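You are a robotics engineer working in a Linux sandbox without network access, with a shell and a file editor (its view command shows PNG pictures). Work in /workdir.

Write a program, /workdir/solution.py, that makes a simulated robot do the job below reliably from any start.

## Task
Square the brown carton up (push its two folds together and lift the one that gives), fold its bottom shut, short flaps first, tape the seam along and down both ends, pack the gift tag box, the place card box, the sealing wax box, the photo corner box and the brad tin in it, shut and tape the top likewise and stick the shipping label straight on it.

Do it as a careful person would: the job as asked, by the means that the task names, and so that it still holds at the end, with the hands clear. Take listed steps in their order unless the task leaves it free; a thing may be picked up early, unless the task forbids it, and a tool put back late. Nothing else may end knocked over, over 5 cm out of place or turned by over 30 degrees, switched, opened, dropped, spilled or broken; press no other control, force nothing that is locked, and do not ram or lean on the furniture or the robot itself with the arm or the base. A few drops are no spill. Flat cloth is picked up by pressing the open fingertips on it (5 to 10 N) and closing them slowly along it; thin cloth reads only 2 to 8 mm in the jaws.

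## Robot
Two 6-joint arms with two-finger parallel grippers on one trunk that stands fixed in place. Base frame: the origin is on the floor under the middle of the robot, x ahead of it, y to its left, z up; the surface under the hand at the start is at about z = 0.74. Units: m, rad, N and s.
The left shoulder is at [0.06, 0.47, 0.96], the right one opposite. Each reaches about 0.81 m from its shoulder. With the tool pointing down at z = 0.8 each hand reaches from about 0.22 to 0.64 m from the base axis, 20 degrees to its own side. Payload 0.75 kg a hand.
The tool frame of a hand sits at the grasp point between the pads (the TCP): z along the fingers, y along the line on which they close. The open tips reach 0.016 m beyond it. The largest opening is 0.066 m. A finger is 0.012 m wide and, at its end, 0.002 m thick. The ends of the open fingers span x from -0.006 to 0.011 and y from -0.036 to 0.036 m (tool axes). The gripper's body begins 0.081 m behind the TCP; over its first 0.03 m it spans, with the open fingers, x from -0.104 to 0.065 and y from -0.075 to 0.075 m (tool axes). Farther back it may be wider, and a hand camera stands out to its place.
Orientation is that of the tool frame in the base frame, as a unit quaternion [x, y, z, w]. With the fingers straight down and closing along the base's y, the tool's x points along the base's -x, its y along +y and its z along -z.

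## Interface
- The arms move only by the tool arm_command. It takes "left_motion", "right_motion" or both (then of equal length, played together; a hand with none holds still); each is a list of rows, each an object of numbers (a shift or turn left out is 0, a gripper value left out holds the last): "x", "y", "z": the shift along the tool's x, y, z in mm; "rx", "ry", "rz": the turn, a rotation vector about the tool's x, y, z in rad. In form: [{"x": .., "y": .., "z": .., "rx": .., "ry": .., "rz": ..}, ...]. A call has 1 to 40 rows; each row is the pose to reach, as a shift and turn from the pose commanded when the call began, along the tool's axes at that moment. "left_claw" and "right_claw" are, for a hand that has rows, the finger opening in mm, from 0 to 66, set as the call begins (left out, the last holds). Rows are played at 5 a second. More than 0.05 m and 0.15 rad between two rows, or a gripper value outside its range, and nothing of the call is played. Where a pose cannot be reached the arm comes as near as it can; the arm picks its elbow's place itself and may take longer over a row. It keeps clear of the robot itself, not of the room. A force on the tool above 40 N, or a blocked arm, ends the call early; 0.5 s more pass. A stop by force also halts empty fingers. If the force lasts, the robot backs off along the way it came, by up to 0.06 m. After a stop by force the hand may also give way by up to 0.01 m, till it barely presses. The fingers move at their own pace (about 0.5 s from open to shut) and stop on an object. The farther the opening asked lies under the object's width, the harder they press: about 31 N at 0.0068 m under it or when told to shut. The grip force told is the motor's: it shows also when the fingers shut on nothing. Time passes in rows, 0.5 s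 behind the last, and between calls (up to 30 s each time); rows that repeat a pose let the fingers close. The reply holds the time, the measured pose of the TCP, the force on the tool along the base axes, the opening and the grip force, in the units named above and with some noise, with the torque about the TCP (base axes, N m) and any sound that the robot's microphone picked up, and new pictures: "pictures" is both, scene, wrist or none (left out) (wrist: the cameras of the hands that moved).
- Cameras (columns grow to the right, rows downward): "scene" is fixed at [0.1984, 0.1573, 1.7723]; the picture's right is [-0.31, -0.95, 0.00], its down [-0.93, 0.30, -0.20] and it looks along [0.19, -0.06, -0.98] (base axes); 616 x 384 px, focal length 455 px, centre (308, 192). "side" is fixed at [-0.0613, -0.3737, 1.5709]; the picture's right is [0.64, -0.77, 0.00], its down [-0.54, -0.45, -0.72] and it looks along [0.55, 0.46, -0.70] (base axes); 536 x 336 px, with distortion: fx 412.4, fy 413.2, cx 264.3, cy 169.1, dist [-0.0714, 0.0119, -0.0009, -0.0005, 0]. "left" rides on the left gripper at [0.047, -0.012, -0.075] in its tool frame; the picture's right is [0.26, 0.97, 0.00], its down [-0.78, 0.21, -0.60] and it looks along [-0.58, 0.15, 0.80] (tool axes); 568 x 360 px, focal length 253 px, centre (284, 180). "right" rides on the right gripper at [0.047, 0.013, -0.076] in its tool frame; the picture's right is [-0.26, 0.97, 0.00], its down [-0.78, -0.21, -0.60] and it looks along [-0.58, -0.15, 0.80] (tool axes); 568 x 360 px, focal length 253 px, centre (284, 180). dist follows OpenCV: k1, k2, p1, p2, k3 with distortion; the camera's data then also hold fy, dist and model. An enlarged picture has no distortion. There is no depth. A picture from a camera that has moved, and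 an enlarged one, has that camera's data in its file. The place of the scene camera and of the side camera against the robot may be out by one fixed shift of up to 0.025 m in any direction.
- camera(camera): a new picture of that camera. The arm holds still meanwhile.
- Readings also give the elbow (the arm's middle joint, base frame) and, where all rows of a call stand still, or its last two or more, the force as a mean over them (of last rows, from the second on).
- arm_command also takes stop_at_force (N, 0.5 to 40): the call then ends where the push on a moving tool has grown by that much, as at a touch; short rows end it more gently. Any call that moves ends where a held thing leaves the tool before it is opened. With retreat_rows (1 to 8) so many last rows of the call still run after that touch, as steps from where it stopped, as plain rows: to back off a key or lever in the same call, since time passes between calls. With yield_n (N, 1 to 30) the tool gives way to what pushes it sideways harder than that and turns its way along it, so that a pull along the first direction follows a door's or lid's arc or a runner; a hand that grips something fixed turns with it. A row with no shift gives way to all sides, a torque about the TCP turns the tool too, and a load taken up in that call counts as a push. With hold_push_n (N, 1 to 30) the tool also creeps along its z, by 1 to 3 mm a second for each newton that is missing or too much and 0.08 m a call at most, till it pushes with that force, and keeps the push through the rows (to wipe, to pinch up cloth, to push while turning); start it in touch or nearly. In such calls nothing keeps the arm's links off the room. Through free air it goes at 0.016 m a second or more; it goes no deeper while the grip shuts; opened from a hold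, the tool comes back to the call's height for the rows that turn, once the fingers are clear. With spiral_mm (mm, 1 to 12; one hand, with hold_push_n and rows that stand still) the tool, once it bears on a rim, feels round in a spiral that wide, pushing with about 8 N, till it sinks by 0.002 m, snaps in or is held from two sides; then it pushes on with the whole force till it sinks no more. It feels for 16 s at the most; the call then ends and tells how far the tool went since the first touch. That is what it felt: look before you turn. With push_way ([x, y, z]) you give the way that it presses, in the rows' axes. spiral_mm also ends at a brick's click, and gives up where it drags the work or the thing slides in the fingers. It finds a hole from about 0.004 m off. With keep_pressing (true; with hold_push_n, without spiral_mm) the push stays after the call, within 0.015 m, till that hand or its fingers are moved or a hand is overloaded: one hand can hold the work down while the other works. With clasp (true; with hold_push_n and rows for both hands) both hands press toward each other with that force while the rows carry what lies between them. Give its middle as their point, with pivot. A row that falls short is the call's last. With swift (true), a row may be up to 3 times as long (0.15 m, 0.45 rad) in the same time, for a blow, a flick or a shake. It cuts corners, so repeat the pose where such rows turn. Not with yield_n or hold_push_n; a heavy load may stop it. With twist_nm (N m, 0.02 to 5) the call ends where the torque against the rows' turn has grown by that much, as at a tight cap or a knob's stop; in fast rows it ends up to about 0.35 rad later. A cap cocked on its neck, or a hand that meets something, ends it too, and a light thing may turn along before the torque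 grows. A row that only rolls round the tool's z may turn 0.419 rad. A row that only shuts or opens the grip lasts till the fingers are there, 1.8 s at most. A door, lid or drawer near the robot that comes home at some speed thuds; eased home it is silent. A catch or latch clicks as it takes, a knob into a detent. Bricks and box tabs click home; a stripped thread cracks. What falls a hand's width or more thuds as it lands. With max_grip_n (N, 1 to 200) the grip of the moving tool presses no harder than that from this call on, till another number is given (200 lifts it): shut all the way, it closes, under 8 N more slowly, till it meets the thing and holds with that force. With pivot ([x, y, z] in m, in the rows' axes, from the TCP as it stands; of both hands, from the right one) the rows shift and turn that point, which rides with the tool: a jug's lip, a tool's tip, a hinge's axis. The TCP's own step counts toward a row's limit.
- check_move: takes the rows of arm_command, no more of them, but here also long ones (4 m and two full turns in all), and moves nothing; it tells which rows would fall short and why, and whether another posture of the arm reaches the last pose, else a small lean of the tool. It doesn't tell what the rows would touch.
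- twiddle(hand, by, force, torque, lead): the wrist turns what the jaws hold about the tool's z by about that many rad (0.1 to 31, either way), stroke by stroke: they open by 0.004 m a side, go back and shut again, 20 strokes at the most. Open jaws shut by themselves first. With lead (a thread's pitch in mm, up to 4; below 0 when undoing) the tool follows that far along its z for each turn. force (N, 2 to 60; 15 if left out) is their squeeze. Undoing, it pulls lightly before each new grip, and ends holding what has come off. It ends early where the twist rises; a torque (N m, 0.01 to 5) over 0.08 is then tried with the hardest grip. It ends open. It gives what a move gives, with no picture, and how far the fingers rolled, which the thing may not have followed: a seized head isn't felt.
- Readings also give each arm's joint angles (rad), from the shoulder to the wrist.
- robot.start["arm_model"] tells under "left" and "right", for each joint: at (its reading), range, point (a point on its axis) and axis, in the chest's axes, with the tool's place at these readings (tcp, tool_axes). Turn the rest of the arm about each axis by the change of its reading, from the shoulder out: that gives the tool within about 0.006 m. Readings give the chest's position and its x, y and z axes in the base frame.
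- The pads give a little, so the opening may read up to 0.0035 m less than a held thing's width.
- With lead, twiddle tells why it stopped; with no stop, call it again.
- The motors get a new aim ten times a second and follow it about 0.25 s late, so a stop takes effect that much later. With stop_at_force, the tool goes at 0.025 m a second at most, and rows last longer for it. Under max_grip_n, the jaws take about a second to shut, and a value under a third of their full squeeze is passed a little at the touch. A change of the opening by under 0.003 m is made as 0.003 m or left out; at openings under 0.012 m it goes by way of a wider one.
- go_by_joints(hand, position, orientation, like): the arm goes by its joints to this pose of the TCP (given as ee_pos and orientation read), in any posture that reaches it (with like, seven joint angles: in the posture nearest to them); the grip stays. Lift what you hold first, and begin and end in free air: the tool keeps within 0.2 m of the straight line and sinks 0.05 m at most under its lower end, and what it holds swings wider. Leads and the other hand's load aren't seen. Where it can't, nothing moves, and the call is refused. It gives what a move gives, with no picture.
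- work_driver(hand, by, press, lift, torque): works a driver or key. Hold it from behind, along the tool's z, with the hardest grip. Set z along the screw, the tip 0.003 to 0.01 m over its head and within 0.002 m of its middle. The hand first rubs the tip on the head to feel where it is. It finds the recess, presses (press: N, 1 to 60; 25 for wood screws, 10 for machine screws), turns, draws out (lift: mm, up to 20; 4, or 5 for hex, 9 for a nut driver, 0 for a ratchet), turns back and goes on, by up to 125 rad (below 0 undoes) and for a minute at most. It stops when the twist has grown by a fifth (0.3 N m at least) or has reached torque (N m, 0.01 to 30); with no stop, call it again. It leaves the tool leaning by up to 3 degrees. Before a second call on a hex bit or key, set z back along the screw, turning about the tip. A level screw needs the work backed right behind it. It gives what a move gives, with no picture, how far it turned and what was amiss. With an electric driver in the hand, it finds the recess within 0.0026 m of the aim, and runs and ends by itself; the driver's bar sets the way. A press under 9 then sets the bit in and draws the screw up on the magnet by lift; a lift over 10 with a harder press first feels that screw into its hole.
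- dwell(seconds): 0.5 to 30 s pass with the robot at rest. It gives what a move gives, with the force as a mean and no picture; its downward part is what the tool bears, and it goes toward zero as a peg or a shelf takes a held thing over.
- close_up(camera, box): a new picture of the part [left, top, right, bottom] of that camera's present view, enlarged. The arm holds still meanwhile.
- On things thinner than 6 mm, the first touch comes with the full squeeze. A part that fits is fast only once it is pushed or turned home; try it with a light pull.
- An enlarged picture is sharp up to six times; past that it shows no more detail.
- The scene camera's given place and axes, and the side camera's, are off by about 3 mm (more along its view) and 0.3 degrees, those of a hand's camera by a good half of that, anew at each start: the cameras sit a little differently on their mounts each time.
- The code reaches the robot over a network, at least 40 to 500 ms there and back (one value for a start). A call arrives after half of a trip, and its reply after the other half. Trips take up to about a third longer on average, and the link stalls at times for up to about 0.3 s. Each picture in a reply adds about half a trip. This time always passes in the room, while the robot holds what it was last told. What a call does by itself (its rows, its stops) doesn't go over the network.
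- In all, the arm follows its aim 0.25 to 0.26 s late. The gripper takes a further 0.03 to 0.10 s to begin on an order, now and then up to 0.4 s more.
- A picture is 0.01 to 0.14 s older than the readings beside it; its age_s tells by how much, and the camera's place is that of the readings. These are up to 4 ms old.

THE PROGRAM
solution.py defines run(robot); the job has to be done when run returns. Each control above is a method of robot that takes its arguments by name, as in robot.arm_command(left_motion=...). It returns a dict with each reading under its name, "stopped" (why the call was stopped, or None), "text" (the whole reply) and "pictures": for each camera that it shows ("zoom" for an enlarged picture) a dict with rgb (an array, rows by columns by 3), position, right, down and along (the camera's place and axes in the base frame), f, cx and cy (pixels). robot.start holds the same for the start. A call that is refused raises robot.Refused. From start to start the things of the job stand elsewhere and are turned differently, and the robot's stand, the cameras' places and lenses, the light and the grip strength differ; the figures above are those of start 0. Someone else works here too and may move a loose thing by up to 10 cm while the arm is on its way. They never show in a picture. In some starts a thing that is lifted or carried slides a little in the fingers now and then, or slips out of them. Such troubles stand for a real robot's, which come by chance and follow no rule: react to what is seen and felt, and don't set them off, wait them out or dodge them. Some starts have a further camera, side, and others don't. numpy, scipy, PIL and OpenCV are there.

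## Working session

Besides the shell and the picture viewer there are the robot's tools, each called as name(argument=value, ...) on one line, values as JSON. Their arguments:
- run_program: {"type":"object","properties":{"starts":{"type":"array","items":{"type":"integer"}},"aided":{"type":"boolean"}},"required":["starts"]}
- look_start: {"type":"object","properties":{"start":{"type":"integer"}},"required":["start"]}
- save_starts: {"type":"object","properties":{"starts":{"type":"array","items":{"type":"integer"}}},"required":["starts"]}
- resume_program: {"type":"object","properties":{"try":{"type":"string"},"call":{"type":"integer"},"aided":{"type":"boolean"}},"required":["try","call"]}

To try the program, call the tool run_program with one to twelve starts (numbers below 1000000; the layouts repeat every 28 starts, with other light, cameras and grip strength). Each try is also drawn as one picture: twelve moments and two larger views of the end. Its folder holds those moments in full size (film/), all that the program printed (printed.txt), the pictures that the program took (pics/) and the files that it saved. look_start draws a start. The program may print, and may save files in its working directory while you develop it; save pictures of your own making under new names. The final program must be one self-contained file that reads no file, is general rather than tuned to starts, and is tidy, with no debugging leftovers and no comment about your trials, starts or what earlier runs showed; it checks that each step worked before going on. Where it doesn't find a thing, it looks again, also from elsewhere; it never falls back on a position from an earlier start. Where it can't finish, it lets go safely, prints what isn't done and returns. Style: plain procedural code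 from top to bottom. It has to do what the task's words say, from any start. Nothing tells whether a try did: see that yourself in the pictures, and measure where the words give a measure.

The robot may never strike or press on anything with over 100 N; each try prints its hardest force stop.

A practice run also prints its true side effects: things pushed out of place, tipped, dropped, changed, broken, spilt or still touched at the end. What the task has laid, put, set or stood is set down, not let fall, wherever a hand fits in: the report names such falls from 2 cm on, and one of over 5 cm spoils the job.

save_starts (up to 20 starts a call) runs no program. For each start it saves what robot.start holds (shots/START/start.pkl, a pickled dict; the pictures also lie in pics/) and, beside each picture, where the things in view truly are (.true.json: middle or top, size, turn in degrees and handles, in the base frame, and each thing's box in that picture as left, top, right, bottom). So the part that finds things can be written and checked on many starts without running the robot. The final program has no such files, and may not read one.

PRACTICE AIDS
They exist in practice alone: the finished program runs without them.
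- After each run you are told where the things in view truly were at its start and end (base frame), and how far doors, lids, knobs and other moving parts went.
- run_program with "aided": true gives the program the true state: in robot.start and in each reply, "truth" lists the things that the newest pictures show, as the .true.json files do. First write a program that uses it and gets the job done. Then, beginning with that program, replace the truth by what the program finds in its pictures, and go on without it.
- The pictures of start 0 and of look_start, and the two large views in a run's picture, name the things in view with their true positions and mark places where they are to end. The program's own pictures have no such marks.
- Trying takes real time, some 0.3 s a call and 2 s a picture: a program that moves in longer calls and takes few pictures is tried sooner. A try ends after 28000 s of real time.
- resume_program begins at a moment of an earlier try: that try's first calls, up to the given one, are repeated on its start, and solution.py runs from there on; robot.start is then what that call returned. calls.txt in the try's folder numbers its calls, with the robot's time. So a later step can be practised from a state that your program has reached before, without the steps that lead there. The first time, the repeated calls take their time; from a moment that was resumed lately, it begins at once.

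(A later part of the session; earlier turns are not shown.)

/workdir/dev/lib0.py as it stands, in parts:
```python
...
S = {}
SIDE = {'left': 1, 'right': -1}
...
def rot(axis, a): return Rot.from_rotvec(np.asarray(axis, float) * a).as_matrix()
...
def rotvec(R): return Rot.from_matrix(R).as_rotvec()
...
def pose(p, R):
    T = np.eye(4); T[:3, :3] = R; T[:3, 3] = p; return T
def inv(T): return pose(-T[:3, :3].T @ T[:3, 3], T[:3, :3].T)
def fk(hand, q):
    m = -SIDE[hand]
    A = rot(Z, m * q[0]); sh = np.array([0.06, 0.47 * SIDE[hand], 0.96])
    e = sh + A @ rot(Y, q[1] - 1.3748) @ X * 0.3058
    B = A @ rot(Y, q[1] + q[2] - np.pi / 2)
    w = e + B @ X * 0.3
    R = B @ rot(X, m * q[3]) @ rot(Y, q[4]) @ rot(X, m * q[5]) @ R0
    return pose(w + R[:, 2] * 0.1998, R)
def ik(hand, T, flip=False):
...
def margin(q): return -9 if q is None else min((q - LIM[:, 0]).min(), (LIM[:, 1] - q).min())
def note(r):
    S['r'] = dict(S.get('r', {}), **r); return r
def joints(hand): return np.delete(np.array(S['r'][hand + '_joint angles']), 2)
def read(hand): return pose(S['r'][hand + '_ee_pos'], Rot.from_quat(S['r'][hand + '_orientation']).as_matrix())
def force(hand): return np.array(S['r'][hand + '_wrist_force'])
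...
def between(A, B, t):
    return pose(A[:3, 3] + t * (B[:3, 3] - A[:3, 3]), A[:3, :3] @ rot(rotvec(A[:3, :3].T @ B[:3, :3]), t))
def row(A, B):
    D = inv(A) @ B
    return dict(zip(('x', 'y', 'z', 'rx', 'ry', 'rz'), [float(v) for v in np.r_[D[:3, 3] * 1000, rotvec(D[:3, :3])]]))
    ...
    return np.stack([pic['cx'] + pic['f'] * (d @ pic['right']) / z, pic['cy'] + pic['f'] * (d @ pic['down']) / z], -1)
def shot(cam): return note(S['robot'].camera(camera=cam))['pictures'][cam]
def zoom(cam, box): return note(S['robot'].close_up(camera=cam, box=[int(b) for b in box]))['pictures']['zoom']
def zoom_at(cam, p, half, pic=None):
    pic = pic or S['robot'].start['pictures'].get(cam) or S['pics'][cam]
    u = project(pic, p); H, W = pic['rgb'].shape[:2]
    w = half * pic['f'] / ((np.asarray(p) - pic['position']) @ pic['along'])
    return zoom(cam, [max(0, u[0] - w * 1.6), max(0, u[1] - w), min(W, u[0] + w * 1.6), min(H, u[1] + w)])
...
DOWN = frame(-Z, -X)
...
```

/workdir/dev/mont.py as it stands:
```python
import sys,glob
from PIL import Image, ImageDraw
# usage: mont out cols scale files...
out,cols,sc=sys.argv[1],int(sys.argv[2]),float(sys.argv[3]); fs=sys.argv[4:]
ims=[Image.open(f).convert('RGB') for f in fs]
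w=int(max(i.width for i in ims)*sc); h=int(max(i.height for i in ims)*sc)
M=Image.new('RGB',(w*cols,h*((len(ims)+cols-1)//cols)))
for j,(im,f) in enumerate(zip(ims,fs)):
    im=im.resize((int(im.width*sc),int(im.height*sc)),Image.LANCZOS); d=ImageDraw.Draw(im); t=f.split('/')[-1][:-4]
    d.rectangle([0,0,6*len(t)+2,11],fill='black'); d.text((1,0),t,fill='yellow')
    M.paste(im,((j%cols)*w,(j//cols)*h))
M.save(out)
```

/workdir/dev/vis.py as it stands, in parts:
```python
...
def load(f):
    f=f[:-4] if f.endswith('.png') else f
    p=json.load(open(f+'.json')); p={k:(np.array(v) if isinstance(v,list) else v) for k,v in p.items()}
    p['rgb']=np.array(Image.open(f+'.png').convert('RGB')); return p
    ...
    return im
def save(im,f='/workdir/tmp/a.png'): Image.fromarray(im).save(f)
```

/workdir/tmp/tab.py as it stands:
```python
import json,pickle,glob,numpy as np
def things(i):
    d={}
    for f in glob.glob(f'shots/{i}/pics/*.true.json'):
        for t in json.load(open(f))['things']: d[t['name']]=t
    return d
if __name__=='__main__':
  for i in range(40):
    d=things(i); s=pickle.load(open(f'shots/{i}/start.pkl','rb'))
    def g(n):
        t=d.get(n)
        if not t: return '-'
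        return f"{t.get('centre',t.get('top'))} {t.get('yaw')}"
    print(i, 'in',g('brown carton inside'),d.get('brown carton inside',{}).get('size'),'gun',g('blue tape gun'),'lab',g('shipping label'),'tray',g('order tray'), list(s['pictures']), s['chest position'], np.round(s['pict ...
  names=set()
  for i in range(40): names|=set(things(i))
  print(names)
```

```bash
cd /workdir; cat > tmp/t2.py <<'E'
import sys; sys.path.insert(0,'/workdir/dev')
from grid import *
def grav(h,q):
    def U(q):
        T=fk(h,q); A=rot(Z,-SIDE[h]*q[0]); e=0.3058*np.sin(1.3748-q[1]); w=e+0.3*np.sin(np.pi/2-q[1]-q[2])
        return 9.8*(0.8*e*0.65+1.0*(e+w)/2+1.0*(w+0.09*T[2,2]-0.01*T[2,0]))
    return -np.array([(U(q+1e-4*v)-U(q-1e-4*v))/2e-4 for v in np.eye(6)])
for run in ('005_start5','005_start13'):
    out=[o for o in pickle.load(open(f'tmp/{run}.fit','rb'))]
    out=[o for o in out if o[5]>0.42 and np.degrees(o[6][:3]).max()<0.2]
    G=[grav(o[0],o[1]) for o in out]
    for mode in (0,1,2):
        def res(x):
            R=[]
            for (h,q,T,Tt,p,inl,sd,cmd),g in zip(out,G):
                j=0 if h=='right' else 6
                dq=x[j:j+6]+(np.array([0,x[15],x[16],x[17],x[17],0])*g if mode else 0)
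                M=fk(h,q+dq)
                if mode==2: M=M@pose(x[18+j:21+j],rot(x[21+j:24+j],1))
                d=(Tt-M)[:3,3]-x[12:15]; d[:2]=(d[:2]+0.025)%0.05-0.025
                R.append(np.r_[d*1000,np.degrees(rotvec(Tt[:3,:3]@M[:3,:3].T))*4])
            return np.r_[np.ravel(R),x[18:]*200,x[15:18]]
        r=least_squares(res,np.zeros(30),loss='cauchy',f_scale=1.5,x_scale=0.01); x=r.x
        R=res(x)[:-15].reshape(-1,6)
        print(run,mode,len(out),'dq R',np.round(np.degrees(x[:6]),1),'L',np.round(np.degrees(x[6:12]),1),'org',np.round(x[12:15]*1000,1),'k deg/Nm',np.round(np.degrees(x[15:18]),2))
        if mode==2: print('  mount',np.round(x[18:]*1000,1))
        print('  med abs',np.round(np.median(np.abs(R),0)/[1,1,1,4,4,4],2),'p90',np.round(np.percentile(np.abs(R),90,0)/[1,1,1,4,4,4],2))
    if run=='005_start5':
      for o,rr in zip(out,R): print('    ',o[0][0],np.round(o[1],1),np.round(rr/[1,1,1,4,4,4],1),'read-cmd',np.round(np.degrees(o[1]-ik(o[0],o[7])),1))
E
python3 tmp/t2.py| sed 's/  */ /g'
```

```text
005_start5 0 28 dq R [ 0.9 -0.2 0.4 -2.1 1. -2.6] L [-0.4 0.3 -0.3 0.8 2.7 1.1] org [-2.3 2.2 -0.5] k deg/Nm [0. 0. 0.]
 med abs [0.55 0.6 0.44 0.08 0.12 0.05] p90 [1.25 1.35 0.83 0.25 0.26 0.16]
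005_start5 1 28 dq R [ 0.9 -0.4 0.8 -2.2 1. -2.5] L [-0.4 0.1 0. 0.8 2.7 1.1] org [-2. 2.4 -0.9] k deg/Nm [ 0.02 -0.07 0.08]
 med abs [0.51 0.57 0.52 0.07 0.12 0.04] p90 [1.16 1.38 0.84 0.27 0.28 0.14]
005_start5 2 28 dq R [ 0.9 -0.3 0.3 -2.2 1.1 -2.5] L [-0.4 0.3 -0.4 0.8 2.9 1. ] org [-2.8 2. -1.4] k deg/Nm [0.01 0. 0.07]
 mount [-1.3 0.4 -0. 1.3 -2.6 -0. -0.6 0.6 -0.7 -2.5 -1.1 -0. ]
 med abs [0.25 0.23 0.32 0.07 0.05 0.04] p90 [0.84 0.81 0.82 0.18 0.17 0.16]
 r [ 1.2 0.1 1.8 -0.6 0.7 -2.6] [ 0.2 0. 0.2 0.1 0. -0.1] read-cmd [-0.1 0.1 0.8 0.4 -0.2 -0.1]
 r [ 1.4 0.1 2.1 -1.2 1. -2.2] [-0.2 0.7 0.3 -0.1 0.1 -0.2] read-cmd [-0.2 1.8 -0.1 0.7 -0.5 -0.3]
 r [ 0.7 0.4 1.6 -0. 0.8 -2.1] [-0.5 -0.2 -0.5 0. 0. -0. ] read-cmd [-0.1 0.2 0.6 0.4 0.4 -0.7]
 r [ 0.3 0.1 2.1 0.6 0.8 -1.9] [-0.3 0.1 -0.3 -0.2 -0.2 -0. ] read-cmd [ 0.2 1.8 0.2 0.1 -0. -0.4]
 r [ 0.3 -0.4 2.5 0.9 0.8 -0.9] [ 0.1 -0.1 -0.6 0. -0.2 0. ] read-cmd [ 0.4 1.2 -0. -0.4 -0. 0. ]
 r [ 0.8 0.4 1.7 -0.8 0.8 -0.8] [-0.2 -0.2 -0.1 -0.1 0. -0. ] read-cmd [-0.2 0.2 0.8 0.4 -0.4 -0. ]
 r [ 0.7 0.1 2. -0. 0.9 -0.4] [-0. 0.2 -0.1 -0. -0. 0. ] read-cmd [ 0.2 2. 0.1 -0.2 -0.4 -0.1]
 r [ 0.7 0.1 2.3 -0.3 0.3 0.3] [ 0.1 0.5 0. -0. -0.1 0. ] read-cmd [-0.2 2. -0.3 0.2 0.4 -0.5]
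 r [ 1. 0.8 0.8 -0.4 1.4 0.7] [-0.4 -1.4 -0. 0. -0.1 -0. ] read-cmd [-0.1 0.6 0.4 0.2 0.3 -0.2]
 r [ 0.6 -0.1 2. 0.2 1.1 1. ] [-0.4 0.1 0.7 -0.1 -0. 0. ] read-cmd [ 0.3 1.9 -0. -0.4 0.3 0.2]
 r [ 1.1 0.3 1.7 -0.3 0.8 1.1] [ 0. 0.6 0.9 0. 0.1 -0. ] read-cmd [-0.1 0.1 0.9 -0.1 0.1 -0. ]
 r [0.8 0.4 1.5 1. 0.7 1.1] [ 0.2 -0.6 -0.2 0.2 -0.1 -0.1] read-cmd [ 0.1 0.4 0.3 -0.8 0.4 0.2]
 r [0.8 0.3 1.9 0.7 0.7 1.5] [-0.1 0. -0.3 0.1 0. -0.1] read-cmd [-0.1 2.5 -0.2 -0.2 -0.1 0. ]
 r [1.1 0.3 1.9 0.2 0.3 2.4] [ 0. 0.5 0.3 0.1 0.1 -0. ] read-cmd [-0.2 0.2 -0.3 -0.1 0.9 0.1]
 r [ 0.9 0.9 0.7 -0.3 1.4 2.5] [-1. -1.5 -0.5 -0.2 -0. -0. ] read-cmd [ 0. 0.5 0.4 0.5 0.1 -0.2]
 l [ 1.2 0.2 1.8 -0.5 0.7 -3. ] [ 1. 0.1 0.4 0.2 0. -0. ] read-cmd [-0.3 0.4 -0.5 0.8 0.5 -0.5]
 l [ 1. 0. 2.2 -0.7 0.4 -2.6] [ 0.7 -0.2 -0.4 0.2 0.2 -0. ] read-cmd [-0.3 2. -0.7 2.2 0.8 -2. ]
 l [ 1.1 0.2 2.3 -2.2 0.2 -1.9] [ 0.3 0.5 0.8 -0.2 0.1 -0.2] read-cmd [-0. 2. -0.4 1.5 0. -1.1]
 l [ 0.9 0. 2.5 -2.4 0.5 -1.5] [-0.1 0.1 -0.5 -0.1 0. -0.3] read-cmd [ 0.1 1.8 -0.5 0.4 -0.5 -0.4]
 l [ 0.8 0.5 1.2 0.3 1.1 -1. ] [ 0.7 0. -0. -0.1 0.1 -0. ] read-cmd [-0.2 2.7 -0.2 -0. 0.3 -0.2]
 l [ 0.6 -0. 1.7 -0.1 1.5 -0.9] [ 0.8 -0.3 -0.4 0. 0. 0.1] read-cmd [ 0. 1.7 0.1 0.2 -0.3 -0.5]
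 l [ 0.8 0.2 1.6 0.3 1. -0.5] [ 0.5 0.1 -0.3 0. 0.1 -0. ] read-cmd [-0.1 0.1 0.9 -0.3 0.1 -0.2]
 l [ 0.9 -0. 2.1 0. 0.5 -0.5] [-1. -0.6 -0.8 -0.1 -0. 0. ] read-cmd [-0.3 2. -0.4 0.5 0.6 -0.6]
 l [ 1. 0.1 2. -0.3 0.6 -0.4] [ 0.4 0.8 0.1 -0.1 0. -0.1] read-cmd [-0.2 0.2 0.8 0. -0.3 -0.2]
 l [ 0.7 0.5 1.2 0.4 1.1 -0.1] [ 0.3 -0.8 0.9 0.1 0.2 0. ] read-cmd [ 0.2 0.3 1. -0.4 -0.5 -0.1]
 l [ 0.9 0.4 1.6 -0.3 0.9 0.6] [-0.1 0.4 0.5 -0.1 -0.1 -0.1] read-cmd [-0.3 2.4 0.1 0.3 -0. -0.5]
 l [0.7 0.2 1.7 0.9 0.9 1.3] [-0.5 -0. -0.1 0. 0.3 -0. ] read-cmd [ 0.4 2.1 -0.3 -1.2 -0.2 0.6]
 l [ 1. 0.4 1.5 -0.2 0.5 1.9] [-0.3 -0.1 0.3 -0. 0. -0.2] read-cmd [ 0. 0.5 -0.3 -0.7 0.5 0.8]
005_start13 0 30 dq R [ 0.6 0.2 -0.4 -2. -0.3 -2.1] L [-0.1 0.2 -0.7 0.9 0.2 3.4] org [-11.8 1.3 -3.4] k deg/Nm [0. 0. 0.]
 med abs [0.71 0.56 0.51 0.06 0.07 0.05] p90 [2.4 1.13 1.29 0.14 0.18 0.21]
005_start13 1 30 dq R [ 0.6 0.3 -1.1 -2. -0.3 -2.1] L [-0.1 0.2 -1.4 0.9 0.2 3.4] org [-11.7 1.3 -3.1] k deg/Nm [-0.01 0.17 -0.03]
 med abs [0.69 0.59 0.44 0.06 0.07 0.05] p90 [2.36 1.19 1.15 0.15 0.17 0.17]
005_start13 2 30 dq R [ 0.6 0.1 -0.4 -2. -0.3 -2.1] L [-0.1 0.2 -0.8 0.8 0. 3.4] org [-11.4 1.8 -2. ] k deg/Nm [0. 0.06 0.06]
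 mount [ 0.3 -0.7 1.1 -0.4 -0.8 -0. 0.7 -1.9 1. 1.6 -0.7 -0. ]
 med abs [0.14 0.27 0.21 0.07 0.06 0.04] p90 [0.68 0.69 0.67 0.14 0.14 0.13]
```

```bash
cd /workdir
cat > dev/lib.py <<'E'
import sys; sys.path.insert(0, '/workdir/dev')
from lib0 import *
import lib0
D2R = np.pi / 180
SAG = np.array([0, 1.2, 0.25, 0, 0, 0]) * D2R
FRIC = np.array([0.25, 0.95, 0.6, 0.4, 0.4, 0.3]) * D2R
KNOWN = {5: ([0.9,-0.2,0.4,-2.1,1.0,-2.6], [-0.4,0.3,-0.3,0.8,2.7,1.1]), 13: ([0.6,0.2,-0.4,-2,-0.3,-2.1], [-0.1,0.2,-0.7,0.9,0.2,3.4])}
def setup(robot, st=5):
    S['robot'] = robot; note(robot.start)
    S['dq'] = {'right': np.radians(KNOWN[st][0]), 'left': np.radians(KNOWN[st][1])}
    S['cmd'] = {h: read(h) for h in SIDE}
    S['q'] = {h: joints(h) + S['dq'][h] for h in SIDE}
    S['play'] = {h: np.zeros(6) for h in SIDE}; S['bias'] = {h: np.zeros(6) for h in SIDE}
    S['pics'] = {c: dict(p) for c, p in robot.start['pictures'].items()}
    S['log'] = []; S['n'] = 0
def mark(name):
    note(S['robot'].dwell(seconds=0.5))
    pickle.dump({k: v for k, v in S.items() if k != 'robot'}, open(f'mark_{name}.pkl', 'wb'))
    print('MARK', name, 'clock', S['r']['clock'])
def restore(robot, run, name):
    S.update(pickle.load(open(f'/workdir/runs/{run}/mark_{name}.pkl', 'rb'))); S['robot'] = robot; S['log'] = []
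    print('restored', S['r']['clock'], robot.start.get('clock')); note(robot.start)
def true(h): return fk(h, joints(h) + S['dq'][h])
def aim(h): return fk(h, S['q'][h])
def solve(h, T, near):
    best = None
    for flip in (False, True):
        q = ik(h, T, flip)
        if q is None: raise ValueError(f'out of reach {h} {T[:3,3]} {T[:3,2]}')
        for j in (3, 5): q[j] = near[j] + (q[j] - near[j] + np.pi) % (2 * np.pi) - np.pi
        if best is None or np.abs(q - near).sum() < np.abs(best - near).sum(): best = q
    return best
def command_for(h, q):
    S['play'][h] = np.clip(S['play'][h] + (q - S['q'][h]) / (0.25 * D2R), -1, 1); S['q'][h] = q
    return fk(h, q - S['dq'][h] - SAG + FRIC * S['play'][h] + S['bias'][h])
def play(qs, hold=0, **opts):
    qs = {h: list(v) + [v[-1]] * hold for h, v in qs.items()}
    total = len(next(iter(qs.values())))
    for h, v in qs.items():
        m = min(margin(q - S['dq'][h]) for q in v)
        if m < 0.0: print('LIMIT', h, m, min(v, key=margin))
    for a in range(0, total, 40):
        Ts = {h: [command_for(h, q) for q in v[a:a + 40]] for h, v in qs.items()}
        r = note(S['robot'].arm_command(**{h + '_motion': [row(S['cmd'][h], T) for T in v] for h, v in Ts.items()}, **opts))
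        for h in Ts:
            S['cmd'][h] = Ts[h][-1]
            S['log'].append((h, S['q'][h], S['play'][h], S['bias'][h].copy(), joints(h) + S['dq'][h], force(h), r['stopped']))
        extra = [l for l in r['text'].split('\n') if not l.startswith(('clock', 'left_', 'right_', 'chest', 'left joints', 'right joints'))]
        if extra: print('TEXT', r['clock'], extra)
        if r['stopped']:
            print('STOPPED', r['stopped'])
            for h in Ts: S['cmd'][h] = read(h); S['q'][h] = joints(h) + S['dq'][h]; S['play'][h] *= 0
            break
    return r
def go(left=None, right=None, step=0.03, turn=0.10, **opts):
    ways = {h: ([w] if isinstance(w, np.ndarray) else list(w)) for h, w in (('left', left), ('right', right)) if w is not None}
    n = max(len(w) for w in ways.values())
    ways = {h: [aim(h)] + w + [w[-1]] * (n - len(w)) for h, w in ways.items()}
    qs = {h: [S['q'][h]] for h in ways}
    for i in range(n):
        k = 1
        for w in ways.values():
            D = inv(w[i]) @ w[i + 1]
            k = max(k, int(np.ceil(max(np.linalg.norm(D[:3, 3]) / step, np.linalg.norm(rotvec(D[:3, :3])) / turn) - 1e-6)))
        for h, w in ways.items():
            for j in range(k): qs[h].append(solve(h, between(w[i], w[i + 1], (j + 1) / k), qs[h][-1]))
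    for h, v in qs.items():
        d = np.abs(np.diff(v, axis=0)).max()
        if d > 0.4: print('JOINT JUMP', h, d)
    return play({h: v[1:] for h, v in qs.items()}, **opts)
def best_q(h, T):
    c = [q for q in (ik(h, T, False), ik(h, T, True)) if q is not None]
    if not c: raise ValueError(f'out of reach {h} {T[:3,3]} {T[:3,2]}')
    return min(c, key=lambda q: abs(q[3]) + 100 * (margin(q) < 0))
def swing(left=None, right=None, step=0.03, turn=0.10, **opts):
    ends = {h: (best_q(h, T) if T.ndim == 2 else T) for h, T in (('left', left), ('right', right)) if T is not None}
    n = 1
    while True:
        qs = {h: [S['q'][h] + (q - S['q'][h]) * i / n for i in range(n + 1)] for h, q in ends.items()}
        Ds = [inv(fk(h, a)) @ fk(h, b) for h, v in qs.items() for a, b in zip(v, v[1:])]
        k = max(max(np.linalg.norm(D[:3, 3]) / step, np.linalg.norm(rotvec(D[:3, :3])) / turn) for D in Ds)
        k = max(k, max(np.abs(v[1] - v[0]).max() for v in qs.values()) / 0.2)
        if k <= 1: break
        n = max(n + 1, int(n * k))
    return play({h: v[1:] for h, v in qs.items()}, **opts)
def hop(h, T):
    q = best_q(h, T) if T.ndim == 2 else T
    C = command_for(h, q)
    r = note(S['robot'].go_by_joints(hand=h, position=[float(v) for v in C[:3, 3]], orientation=[float(v) for v in Rot.from_matrix(C[:3, :3]).as_quat()], like=[float(v) for v in np.insert(q, 2, 0)]))
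    S['cmd'][h] = C
    if r['stopped']: print('STOPPED', r['stopped'])
def settle(*hands, n=2, tol=0.0015):
    for _ in range(n):
        bad = [h for h in hands if np.linalg.norm((true(h) - aim(h))[:3, 3]) > tol]
        if not bad: return
        for h in bad:
            e = S['q'][h] - joints(h) - S['dq'][h]; big = np.abs(e) > 0.1 * D2R
            same = big & (e * S['play'][h] > 0)
            S['bias'][h] = S['bias'][h] + np.where(big, e, 0)
            S['play'][h] = np.where(big, np.sign(e), S['play'][h])
        play({h: [S['q'][h]] for h in bad})
def claw(hold=2, **w):
    opts = {k: w.pop(k) for k in ('max_grip_n',) if k in w}
    return play({h: [S['q'][h]] for h in w}, hold=hold, **{h + '_claw': v for h, v in w.items()}, **opts)
def rep(tag, *hands):
    for h in hands or SIDE:
        T = true(h)
        print(tag, h[0], np.round(T[:3, 3], 3), 'err', np.round((T - aim(h))[:3, 3] * 1000, 1), np.round(np.degrees(rotvec(T[:3, :3] @ aim(h)[:3, :3].T)), 1), 'F', force(h), 'w', S['r'][h + '_width'], 't', S['r']['clock'])
def tool(az, tilt, roll=0):
    "tool leaning by tilt from straight down toward azimuth az; roll 0: closing level, camera on the low side"
    return rot(Z, az * D2R) @ rot(Y, -tilt * D2R) @ DOWN @ rot(Z, roll * D2R)
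def tip(p, R, ahead=0.016): return pose(np.asarray(p, float) - R[:, 2] * ahead, R)
def snap(p, half=0.16, cams=('side',), tag=''):
    for c in cams:
        z = zoom_at(c, p, half, S['pics'][c]) if c in ('side', 'scene') else shot(c)
        from PIL import Image
        S['n'] += 1; Image.fromarray(z['rgb']).save(f"s{S['n']:03d}_{tag}{c}.png")
    return z
def things(): return {t['name']: t for t in S['r'].get('truth') or []}
def hinges(tag=''):
    d = things(); o = {}
    for n, t in d.items():
        if 'now' in t: o[''.join(w[0] for w in n.split()[2:4]).upper() if 'flap' in n else n.split()[2] + 'W'] = t['now']
        if n == 'brown carton': o['c'] = (t['centre'], t['yaw'], t['tilt'])
    print('HINGES', tag, o)
def finish(): pickle.dump(S['log'], open('moves.pkl', 'wb'))
PARK = {'left': pose([0.25, 0.6, 1.1], DOWN), 'right': pose([0.25, -0.55, 1.1], DOWN)}
E
python3 - <<'E'
import re
s=open('/workdir/dev/lib0.py').read()
s=s.replace("def zoom_at(cam, p, half, pic=None):\n    pic = pic or S['robot'].start['pictures'].get(cam) or S['pics'][cam]","def zoom_at(cam, p, half, pic):")
open('/workdir/dev/lib0.py','w').write(s)
import sys; sys.path.insert(0,'/workdir/tmp')
from tab import things
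for i in range(28):
    d=things(i); b=[t['centre'][0] for n,t in d.items() if 'bottom flap' in n]; tp=[t['centre'][0] for n,t in d.items() if 'top flap' in n]
    w={n.split()[2]:(t['centre'][1],t['centre'][2],t['now']) for n,t in d.items() if 'wall' in n}
    if i in (0,11,17,18,21) or (b and tp and min(b)>min(tp)) or ('left' in w and 'back' in w and w['left'][0]<w['back'][0]): print(i,b,tp,w)
E
cat > solution.py <<'E'
import sys; sys.path.insert(0, '/workdir/dev')
from lib import *
def run(robot):
    setup(robot)
    RL = tool(-60, 40, 0); RR = tool(60, 50, 0)
    c = [0.43, 0.05, 0.82]
    hop('left', tip([0.43, 0.22, 0.85], RL)); hop('right', tip([0.43, -0.185, 0.87], RR))
    claw(left=0, right=0); rep('a'); settle('left', 'right'); rep('b')
    RL = tool(-90, 35, 0); RR = tool(90, 35, 0)
    go(left=tip([0.43, 0.21, 0.80], RL), right=tip([0.40, -0.18, 0.82], RR)); rep('c')
    go(left=tip([0.43, 0.21, 0.755], RL), right=tip([0.40, -0.18, 0.755], RR), step=0.015); rep('d'); settle('left', 'right'); rep('d2')
    snap(c, 0.2, ('side','scene','left','right'))
    go(left=tip([0.41, 0.21, 0.742], RL), right=tip([0.41, -0.18, 0.742], RR), step=0.01); rep('e')
    mark('down')
    go(left=tip([0.41, 0.2, 0.742], RL), right=tip([0.41, -0.164, 0.742], RR), step=0.005); rep('f')
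    snap(c, 0.2); hinges()
    def arc(a, r=0.146): return tip([0.41, -0.02 - r * np.cos(a * D2R) + 0.002, 0.742 + r * np.sin(a * D2R)], RR)
    for a0, a1 in ((0, 15), (15, 45), (45, 90)):
        go(right=[arc(a) for a in np.arange(a0 + 3, a1 + 1, 3)]); rep(f'g{a1}'); snap(c, 0.2); hinges()
    mark('up')
    finish()
E
```

```text
0 [0.344, 0.306, 0.301] [0.511, 0.461] {'back': (-0.046, 0.751, 178.0), 'left': (0.134, 0.748, 2.0)}
11 [0.344, 0.344, 0.348] [0.517, 0.517, 0.513] {'back': (-0.06, 0.751, 178.0), 'left': (0.125, 0.748, 2.0)}
17 [0.336, 0.413, 0.434] [0.484, 0.561] {'back': (-0.077, 0.751, 178.0), 'left': (0.082, 0.748, 2.0)}
18 [0.281, 0.339, 0.356] [0.441, 0.498] {'back': (-0.07, 0.751, 178.0), 'left': (0.101, 0.748, 2.0)}
21 [0.407, 0.352, 0.343] [0.568] {'back': (0.048, 0.751, 178.0), 'left': (0.22, 0.748, 2.0)}
```

run_program(starts=[5], aided=true)

```text
start 5: the program ran to its end; ended at 32 s after 24 calls; force stops 1, the hardest at 40 N; side effects: order carton right is still touched; order carton back is still touched; order carton left is still touched; picture: runs/006_start5/film.png
truly, at the start (base frame, m): brown carton middle [0.43, 0.09, 0.742], turned -90.0 degrees; gift tag box middle [0.52, 0.39, 0.759], turned -93.0 degrees; brown carton inside top [0.388, 0.09, 0.818], turned -90.0 degrees; place card box middle [0.52, 0.3, 0.76], turned -87.0 degrees; sealing wax box middle [0.385, 0.39, 0.757], turned -87.0 degrees; photo corner box middle [0.41, 0.3, 0.758], turned -93.0 degrees; brad tin middle [0.33, 0.3, 0.756], turned -90.0 degrees; shipping label middle [0.414, -0.425, 0.815], turned -90.0 degrees; brown carton back bottom flap middle [0.344, -0.06, 0.751], turned to 0.0 degrees (shut 90.0, open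 0.0); brown carton back wall middle [0.43, -0.06, 0.751], turned to 178.0 degrees (shut 90.0, open 0.0); order tray middle [0.435, 0.345, 0.745], turned -90.0 degrees; brown carton front bottom flap middle [0.344, 0.09, 0.742], turned to 0.0 degrees (shut 90.0, open 0.0); brown carton back top flap middle [0.517, -0.06, 0.751], turned to 0.0 degrees (shut 90.0, open 0.0); brown carton left bottom flap middle [0.348, 0.125, 0.748], turned to 0.0 degrees (shut 90.0, open 0.0); brown carton left wall middle [0.43, 0.125, 0.748], turned to 2.0 degrees (shut 90.0, open 0.0); blue tape gun middle [0.446, -0.265, 0.769], turned 0.0 degrees
truly, at the end (base frame, m): brown carton middle [0.448, 0.108, 0.779], turned -86.0 degrees; gift tag box middle [0.52, 0.39, 0.759], turned -93.0 degrees; brown carton inside top [0.404, 0.131, 0.851], turned -86.0 degrees; place card box middle [0.52, 0.3, 0.76], turned -87.0 degrees; sealing wax box middle [0.385, 0.39, 0.757], turned -87.0 degrees; photo corner box middle [0.41, 0.3, 0.758], turned -93.0 degrees; brad tin middle [0.33, 0.3, 0.756], turned -90.0 degrees; shipping label middle [0.414, -0.425, 0.815], turned -90.0 degrees; brown carton left wall middle [0.445, 0.144, 0.773], turned to 2.1 degrees (shut 90.0, open 0.0); brown carton right wall middle [0.46, -0.064, 0.845], turned to 2.1 degrees (shut 90.0, open 0.0); brown carton left bottom flap middle [0.363, 0.138, 0.773], turned to 0.0 degrees (shut 90.0, open 0.0); brown carton right top flap middle [0.543, -0.058, 0.845], turned to -0.0 degrees (shut 90.0, open 0.0); brown carton left top flap middle [0.528, 0.149, 0.773], turned to 0.0 degrees (shut 90.0, open 0.0); brown carton right bottom flap middle [0.378, -0.07, 0.845], turned to -0.0 degrees (shut 90.0,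 open 0.0); brown carton back wall middle [0.458, -0.029, 0.839], turned to 178.0 degrees (shut 90.0, open 0.0); order tray middle [0.435, 0.345, 0.745], turned -90.0 degrees
truly, parts that move: brown carton back bottom flap turns from 90 (shut) to 0 (open) degrees: 0 at the start, 0 to 0 on the way, 0 at the end; brown carton back wall turns from 90 (shut) to 0 (open) degrees: 178 at the start, 178 to 178 on the way, 178 at the end; brown carton front bottom flap turns from 90 (shut) to 0 (open) degrees: 0 at the start, 0 to 0 on the way, 0 at the end; brown carton back top flap turns from 90 (shut) to 0 (open) degrees: 0 at the start, 0 to 0 on the way, 0 at the end; brown carton left bottom flap turns from 90 (shut) to 0 (open) degrees: 0 at the start, 0 to 0 on the way, 0 at the end; brown carton left wall turns from 90 (shut) to 0 (open) degrees: 2 at the start, 2 to 2.1 on the way, 2.1 at the end; brown carton left top flap turns from 90 (shut) to 0 (open) degrees: 0 at the start, 0 to 0 on the way, 0 at the end; brown carton front top flap turns from 90 (shut) to 0 (open) degrees: 0 at the start, 0 to 0 on the way, 0 at the end

c l [0.431 0.219 0.814] err [0.9 0.2 0.5] [-0.2 -0.5 -0.2] F [-10.2   3.1   2.5] w 0.0 t 11.7
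c r [ 0.396 -0.189  0.833] err [-4.4  0.5 -0.2] [0.1 0.2 0.9] F [-8.1 -3.5  2.9] w 0.0 t 11.7
d l [0.434 0.219 0.77 ] err [ 3.7 -0.1  1.4] [-0.8 -0.6  0.5] F [-9.   2.6  4.8] w 0.0 t 13.4
d r [ 0.395 -0.189  0.767] err [-4.5  0.1 -0.8] [0.  0.3 0.6] F [-6.6 -3.1  5.9] w 0.0 t 13.4
d2 l [0.429 0.221 0.765] err [-0.6  1.7 -2.7] [0.1 0.2 0.8] F [10.1 -3.2 -6.9] w 0.0 t 15.5
d2 r [ 0.397 -0.191  0.765] err [-3.2 -1.8 -2.8] [-0.3  0.7 -0.1] F [0.9 0.7 2.4] w 0.0 t 15.5
e l [0.414 0.221 0.758] err [4.1 1.3 2.5] [-0.1 -1.   1. ] F [11.5 -1.5 -3.3] w 0.0 t 19.1
e r [ 0.412 -0.188  0.761] err [1.7 1.7 6. ] [ 0.6  0.1 -0.1] F [-11.2  -3.5  13.8] w 0.0 t 19.1
MARK down clock 20.4
f l [0.415 0.211 0.76 ] err [4.8 1.9 4.7] [ 0.  -0.9  0.9] F [-10.3  10.5  10.8] w 0.0 t 22.0
f r [ 0.417 -0.178  0.761] err [ 6.7 -4.9  5.6] [ 0.1 -0.4 -1.2] F [-10.  -13.   14.7] w 0.0 t 22.0
HINGES  {'c': ([0.432, 0.094, 0.742], -90.0, 0), 'leftW': 2.0, 'rightW': 2.0, 'LB': 0.0, 'RB': -0.0, 'backW': 178.0, 'RT': -0.0, 'LT': 0.0}
g15 l [0.415 0.211 0.759] err [4.8 2.  4. ] [ 0.1 -0.8  0.9] F [-9.2 11.2 11.4] w 0.0 t 24.3
g15 r [ 0.412 -0.177  0.786] err [ 1.8 -8.4 -6.8] [-0.8  0.9 -0.1] F [-1.3 -7.4 -7.7] w 0.0 t 24.3
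HINGES  {'c': ([0.433, 0.094, 0.749], -91.0, 4), 'leftW': 2.0, 'rightW': 2.0, 'LB': 0.0, 'RB': -0.0, 'backW': 178.0, 'LT': 0.0, 'RT': -0.0}
g45 l [0.42  0.217 0.759] err [9.9 8.  4. ] [ 0.2 -1.1  1.8] F [-3.5 16.6 15. ] w 0.0 t 27.6
g45 r [ 0.428 -0.158  0.855] err [ 18.2 -27.4  -3.6] [-1.4 -0.4 -2.3] F [ -0.3 -26.4  -1.7] w 0.0 t 27.6
HINGES  {'c': ([0.44, 0.103, 0.77], -89.0, 15), 'leftW': 2.1, 'rightW': 2.0, 'LB': 0.0, 'RB': -0.0, 'backW': 178.0, 'LT': 0.0, 'RT': -0.0}
TEXT 30.5 ['stops so far: 1, the hardest at 40 N', 'stopped in row 9 (right hand): the force on the tool passed its limit at 40 N (the readings are from after the stop); the commanded pose is now the measured one']
STOPPED stopped in row 9 (right hand): the force on the tool passed its limit at 40 N (the readings are from after the stop); the commanded pose is now the measured one
g90 l [0.421 0.22  0.759] err [11.  10.7  4. ] [ 0.1 -0.9  2.3] F [-3.3  3.1  4.3] w 0.0 t 30.5
g90 r [ 0.46  -0.145  0.887] err [0. 0. 0.] [0. 0. 0.] F [7.1 1.7 2.1] w 0.0 t 30.5
HINGES  {'c': ([0.448, 0.108, 0.779], -86.0, 20), 'leftW': 2.1, 'rightW': 2.1, 'LB': 0.0, 'RT': -0.0, 'LT': 0.0, 'RB': -0.0, 'backW': 178.0}
MARK up clock 32.3
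```

```bash
cd /workdir; python3 dev/mont.py tmp/a.png 3 0.8 runs/006_start5/s0*.png
```

```text
(no output)
```

View /workdir/tmp/a.png

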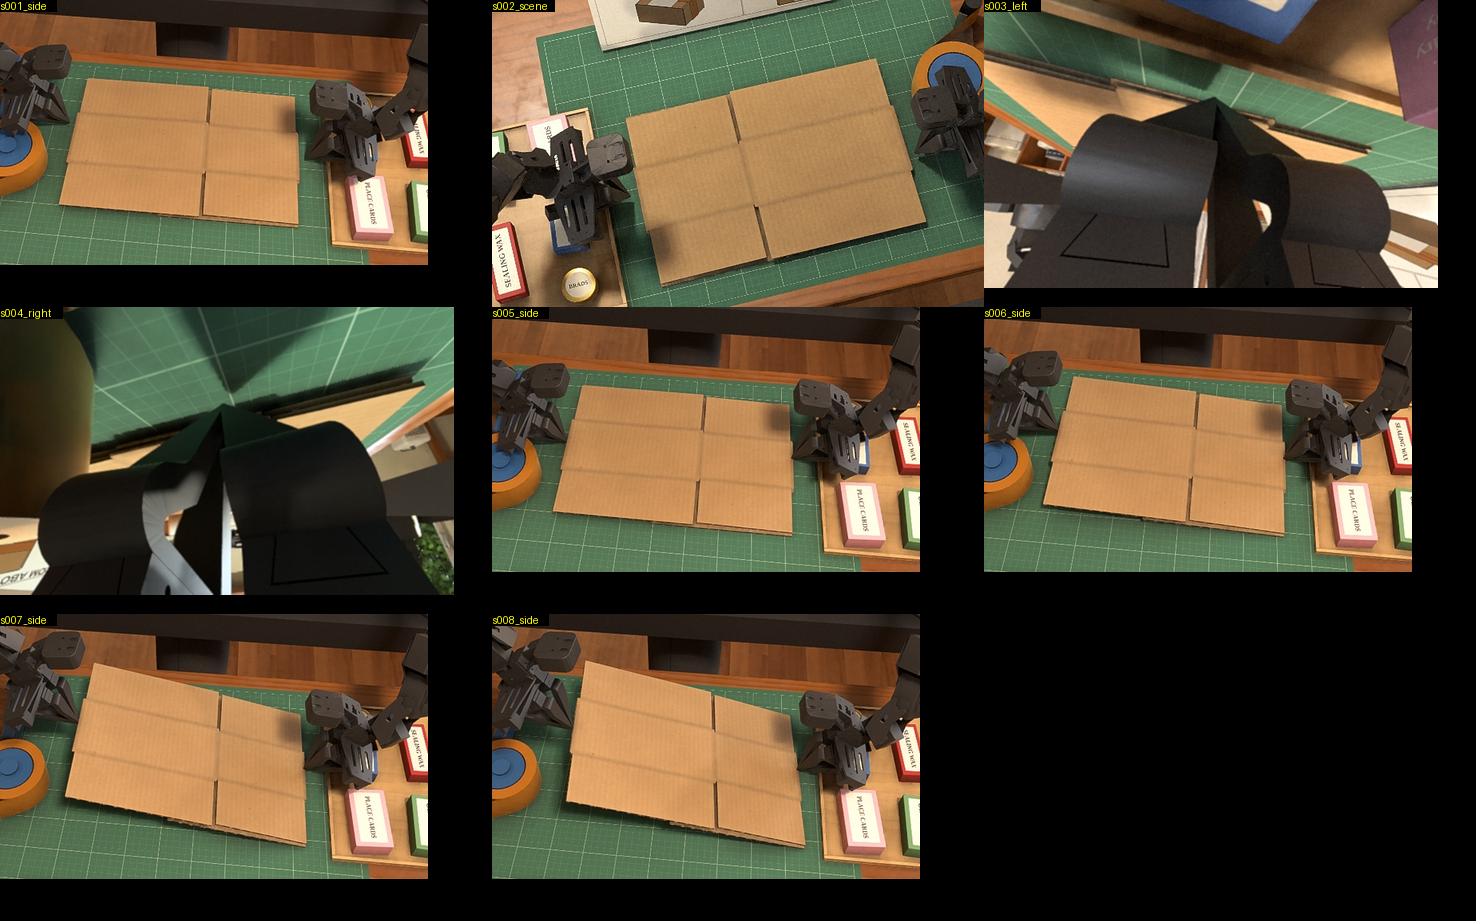

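```bash
cd /workdir; cat > solution.py <<'E'
import sys; sys.path.insert(0, '/workdir/dev')
from lib import *
def run(robot):
    setup(robot)
    c = [0.43, 0.05, 0.82]
    RL = tool(-90, 35, 90); RR = tool(90, 35, 0)
    hop('left', tip([0.43, 0.22, 0.85], RL)); hop('right', tip([0.41, -0.185, 0.87], RR))
    claw(left=0, right=0)
    go(left=tip([0.42, 0.21, 0.76], RL), right=tip([0.41, -0.18, 0.76], RR)); rep('d')
    for z in (0.75, 0.746, 0.742, 0.738):
        go(left=tip([0.42, 0.21, z], RL), right=tip([0.41, -0.18, z], RR)); rep(f'z{z}')
    snap([0.42,0.2,0.75], 0.05); snap([0.42,-0.17,0.75], 0.05, ('side','left','right'))
    mark('down')
    for zr in (0.742, 0.746, 0.750):
        go(left=tip([0.42, 0.21, 0.738], RL), right=tip([0.41, -0.18, zr], RR), step=0.01)
        for d in (0.008, 0.016, 0.022):
            r = go(left=tip([0.42, 0.2 - d, 0.738], RL), right=tip([0.41, -0.17 + d, zr], RR), step=0.005, hold=3); rep(f'p{zr} {d}')
            snap(c, 0.2); hinges()
            if things()['brown carton left wall']['now'] > 4: mark('open'); finish(); return
    finish()
E
```

```text
(no output)
```

run_program(starts=[5], aided=true)

```text
start 5: the program ran to its end; ended at 43 s after 34 calls; force stops 0; side effects: order carton back is still touched; order carton is still touched; picture: runs/007_start5/film.png
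truly, at the start (base frame, m): brown carton middle [0.43, 0.09, 0.742], turned -90.0 degrees; gift tag box middle [0.52, 0.39, 0.759], turned -93.0 degrees; brown carton inside top [0.388, 0.09, 0.818], turned -90.0 degrees; place card box middle [0.52, 0.3, 0.76], turned -87.0 degrees; sealing wax box middle [0.385, 0.39, 0.757], turned -87.0 degrees; photo corner box middle [0.41, 0.3, 0.758], turned -93.0 degrees; brad tin middle [0.33, 0.3, 0.756], turned -90.0 degrees; shipping label middle [0.414, -0.425, 0.815], turned -90.0 degrees; brown carton back bottom flap middle [0.344, -0.06, 0.751], turned to 0.0 degrees (shut 90.0, open 0.0); brown carton back wall middle [0.43, -0.06, 0.751], turned to 178.0 degrees (shut 90.0, open 0.0); order tray middle [0.435, 0.345, 0.745], turned -90.0 degrees; brown carton front bottom flap middle [0.344, 0.09, 0.742], turned to 0.0 degrees (shut 90.0, open 0.0); brown carton back top flap middle [0.517, -0.06, 0.751], turned to 0.0 degrees (shut 90.0, open 0.0); brown carton left bottom flap middle [0.348, 0.125, 0.748], turned to 0.0 degrees (shut 90.0, open 0.0); brown carton left wall middle [0.43, 0.125, 0.748], turned to 2.0 degrees (shut 90.0, open 0.0); blue tape gun middle [0.446, -0.265, 0.769], turned 0.0 degrees
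truly, at the end (base frame, m): brown carton middle [0.434, 0.075, 0.746], turned -92.0 degrees; gift tag box middle [0.52, 0.39, 0.759], turned -93.0 degrees; brown carton inside top [0.392, 0.074, 0.822], turned -92.0 degrees; place card box middle [0.52, 0.3, 0.76], turned -87.0 degrees; sealing wax box middle [0.385, 0.39, 0.757], turned -87.0 degrees; photo corner box middle [0.404, 0.335, 0.758], turned -93.0 degrees; brad tin middle [0.33, 0.3, 0.756], turned -90.0 degrees; shipping label middle [0.414, -0.425, 0.815], turned -90.0 degrees; brown carton right wall middle [0.428, -0.11, 0.742], turned to 2.0 degrees (shut 90.0, open 0.0); brown carton back wall middle [0.429, -0.075, 0.749], turned to 178.0 degrees (shut 90.0, open 0.0); brown carton left wall middle [0.435, 0.11, 0.753], turned to 2.0 degrees (shut 90.0, open 0.0); brown carton right bottom flap middle [0.345, -0.107, 0.742], turned to 0.1 degrees (shut 90.0, open 0.0); brown carton right top flap middle [0.51, -0.113, 0.742], turned to 0.1 degrees (shut 90.0, open 0.0); brown carton left bottom flap middle [0.353, 0.112, 0.753], turned to 0.0 degrees (shut 90.0, open 0.0); brown carton back bottom flap middle [0.343, -0.072, 0.749], turned to 0.0 degrees (shut 90.0, open 0.0); blue tape gun middle [0.455, -0.26, 0.769], turned -4.0 degrees
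truly, parts that move: brown carton back bottom flap turns from 90 (shut) to 0 (open) degrees: 0 at the start, 0 to 0 on the way, 0 at the end; brown carton back wall turns from 90 (shut) to 0 (open) degrees: 178 at the start, 178 to 178 on the way, 178 at the end; brown carton front bottom flap turns from 90 (shut) to 0 (open) degrees: 0 at the start, 0 to 0 on the way, 0 at the end; brown carton back top flap turns from 90 (shut) to 0 (open) degrees: 0 at the start, 0 to 0 on the way, 0 at the end; brown carton left bottom flap turns from 90 (shut) to 0 (open) degrees: 0 at the start, 0 to 0 on the way, 0 at the end; brown carton left wall turns from 90 (shut) to 0 (open) degrees: 2 at the start, 2 to 2 on the way, 2 at the end; brown carton left top flap turns from 90 (shut) to 0 (open) degrees: 0 at the start, 0 to 0 on the way, 0 at the end; brown carton front top flap turns from 90 (shut) to 0 (open) degrees: 0 at the start, 0 to 0 on the way, 0 at the end
W': 178.0, 'RB': -0.0, 'RT': -0.0, 'LT': 0.0, 'LB': 0.0}
p0.742 0.022 l [0.426 0.194 0.753] err [6.5 6.8 2. ] [ 0.3 -0.7  0.8] F [-9.  15.2 11.4] w 0.0 t 24.6
p0.742 0.022 r [ 0.42  -0.158  0.766] err [ 9.8 -0.4 11.2] [ 0.6 -1.7 -0.4] F [ -7.5 -11.8  16.7] w 0.0 t 24.6
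HINGES  {'c': ([0.432, 0.077, 0.746], -90.0, 2), 'rightW': 2.0, 'leftW': 2.0, 'backW': 178.0, 'RB': 0.1, 'RT': 0.1, 'LB': -0.0, 'LT': 0.0}
p0.746 0.008 l [0.423 0.2   0.753] err [ 2.6 -0.8  1.4] [-0.1 -0.3  0.5] F [-9.4  5.5  7. ] w 0.0 t 28.9
p0.746 0.008 r [ 0.416 -0.171  0.767] err [6.4 0.1 7.7] [ 0.5 -1.3  0. ] F [-6.3 -9.3 13.7] w 0.0 t 28.9
HINGES  {'c': ([0.432, 0.07, 0.746], -91.0, 2), 'rightW': 2.0, 'backW': 178.0, 'leftW': 2.0, 'RB': 0.1, 'RT': 0.1, 'BB': 0.0, 'LB': -0.0}
p0.746 0.016 l [0.424 0.195 0.752] err [3.7 1.4 1.4] [ 0.1 -0.3  0.6] F [-8.9  8.1  8. ] w 0.0 t 31.2
p0.746 0.016 r [ 0.417 -0.163  0.767] err [ 6.6 -0.1  7.5] [ 0.5 -1.1 -0.2] F [-6.6 -9.  12.6] w 0.0 t 31.2
HINGES  {'c': ([0.433, 0.077, 0.746], -91.0, 2), 'rightW': 2.0, 'leftW': 2.0, 'backW': 178.0, 'RB': 0.1, 'RT': 0.1, 'LB': 0.0, 'LT': 0.0}
p0.746 0.022 l [0.425 0.194 0.753] err [4.8 6.5 2.1] [ 0.2 -0.3  0.7] F [-11.2  17.2  11.8] w 0.0 t 33.6
p0.746 0.022 r [ 0.418 -0.159  0.767] err [ 8.1 -1.6  7.4] [ 0.4 -1.3 -0.3] F [ -6.7 -10.4  16.2] w 0.0 t 33.6
HINGES  {'c': ([0.434, 0.077, 0.746], -91.0, 2), 'rightW': 2.0, 'leftW': 2.0, 'backW': 178.0, 'RB': 0.1, 'RT': 0.1, 'LB': 0.0, 'BB': 0.0}
p0.75 0.008 l [0.423 0.201 0.753] err [ 3.2 -0.1  1.4] [-0.1 -0.3  0.5] F [-7.9  5.5  6.1] w 0.0 t 38.0
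p0.75 0.008 r [ 0.414 -0.17   0.767] err [3.7 0.7 3.6] [ 0.  -0.8  0.2] F [-7.4 -7.   9.9] w 0.0 t 38.0
HINGES  {'c': ([0.433, 0.069, 0.746], -92.0, 2), 'rightW': 2.0, 'backW': 178.0, 'RB': 0.1, 'leftW': 2.0, 'RT': 0.1, 'BB': 0.0, 'LB': 0.0}
p0.75 0.016 l [0.425 0.194 0.753] err [4.5 0.9 1.9] [-0.  -0.4  0.6] F [-8.4  7.2  7.4] w 0.0 t 40.3
p0.75 0.016 r [ 0.415 -0.163  0.767] err [ 4.8 -0.3  4.3] [ 0.1 -1.  -0. ] F [-7.7 -7.1  8.1] w 0.0 t 40.3
HINGES  {'c': ([0.434, 0.075, 0.746], -92.0, 2), 'rightW': 2.0, 'leftW': 2.0, 'backW': 178.0, 'RB': 0.1, 'RT': 0.1, 'LB': 0.0, 'BB': 0.0}
p0.75 0.022 l [0.425 0.192 0.753] err [5.  4.9 1.8] [ 0.1 -0.4  0.8] F [-10.6  13.   10.9] w 0.0 t 42.5
p0.75 0.022 r [ 0.414 -0.158  0.767] err [ 4.4 -0.6  4.3] [ 0.  -0.9  0. ] F [-7.4 -8.1  8.2] w 0.0 t 42.5
HINGES  {'c': ([0.434, 0.075, 0.746], -92.0, 2), 'rightW': 2.0, 'backW': 178.0, 'leftW': 2.0, 'RB': 0.1, 'RT': 0.1, 'LB': 0.0, 'BB': 0.0}
```

```bash
cd /workdir; head -16 runs/007_start5/printed.txt | cut -c1-150; python3 dev/mont.py tmp/a.png 3 0.8 runs/007_start5/s00[1-6]*.png
```

```text
d l [0.42  0.218 0.771] err [-0.4 -0.8 -1.8] [ 0.1 -0.3 -0.1] F [ 3.  -0.7  3.8] w 0.0 t 9.2
d r [ 0.409 -0.189  0.775] err [-1.2  0.3  2.2] [ 0.1 -0.1  0.2] F [-6.8 -5.8  6.7] w 0.0 t 9.2
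z0.75 l [0.417 0.219 0.76 ] err [-2.6  0.1 -3.1] [ 0.3  0.4 -0.1] F [-8.3  4.   4.9] w 0.0 t 10.2
z0.75 r [ 0.412 -0.182  0.773] err [2.2 7.4 9.6] [ 0.6 -1.1  0.9] F [-8.6 -2.1 12.3] w 0.0 t 10.2
z0.746 l [0.419 0.218 0.758] err [-1.3 -1.  -1. ] [ 0.2 -0.2 -0.2] F [-5.7  3.   5.3] w 0.0 t 11.2
z0.746 r [ 0.413 -0.181  0.772] err [ 3.3  8.3 13.3] [ 0.8 -1.3  0.8] F [-12.4  -3.5  18.1] w 0.0 t 11.2
z0.742 l [0.42  0.218 0.754] err [ 0.1 -1.4 -1. ] [ 0.3 -0.1 -0.1] F [-7.5  3.4  4.9] w 0.0 t 12.2
z0.742 r [ 0.418 -0.179  0.773] err [ 8.1  9.8 17.6] [ 1.4 -2.4  0.7] F [-5.3 -3.  18.7] w 0.0 t 12.2
z0.738 l [0.422 0.217 0.752] err [ 1.8 -1.9  1.3] [ 0.3 -0.2 -0.1] F [-9.8  5.1  6. ] w 0.0 t 13.2
z0.738 r [ 0.419 -0.179  0.772] err [ 9.4 10.4 21.2] [ 1.6 -2.9  0.6] F [-8.4 -2.9 23.4] w 0.0 t 13.2
MARK down clock 16.6
p0.742 0.008 l [0.425 0.202 0.753] err [5.4 1.2 2. ] [ 0.2 -0.6  0.8] F [-6.2  5.2  5.1] w 0.0 t 19.8
p0.742 0.008 r [ 0.419 -0.168  0.771] err [ 9.3  3.2 15.4] [ 0.9 -2.2  0.3] F [-9.7 -6.5 18.9] w 0.0 t 19.8
HINGES  {'c': ([0.431, 0.083, 0.743], -90.0, 0), 'rightW': 2.0, 'leftW': 2.0, 'backW': 178.0, 'RB': -0.0, 'RT': -0.0, 'LT': 0.0, 'LB': 0.0}
p0.742 0.016 l [0.426 0.196 0.753] err [5.5 3.1 2. ] [ 0.2 -0.5  0.8] F [-8.4 10.9  8.9] w 0.0 t 22.2
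p0.742 0.016 r [ 0.418 -0.161  0.769] err [ 8.3  2.5 13.5] [ 0.8 -1.9  0.2] F [-10.   -8.6  18.7] w 0.0 t 22.2
```

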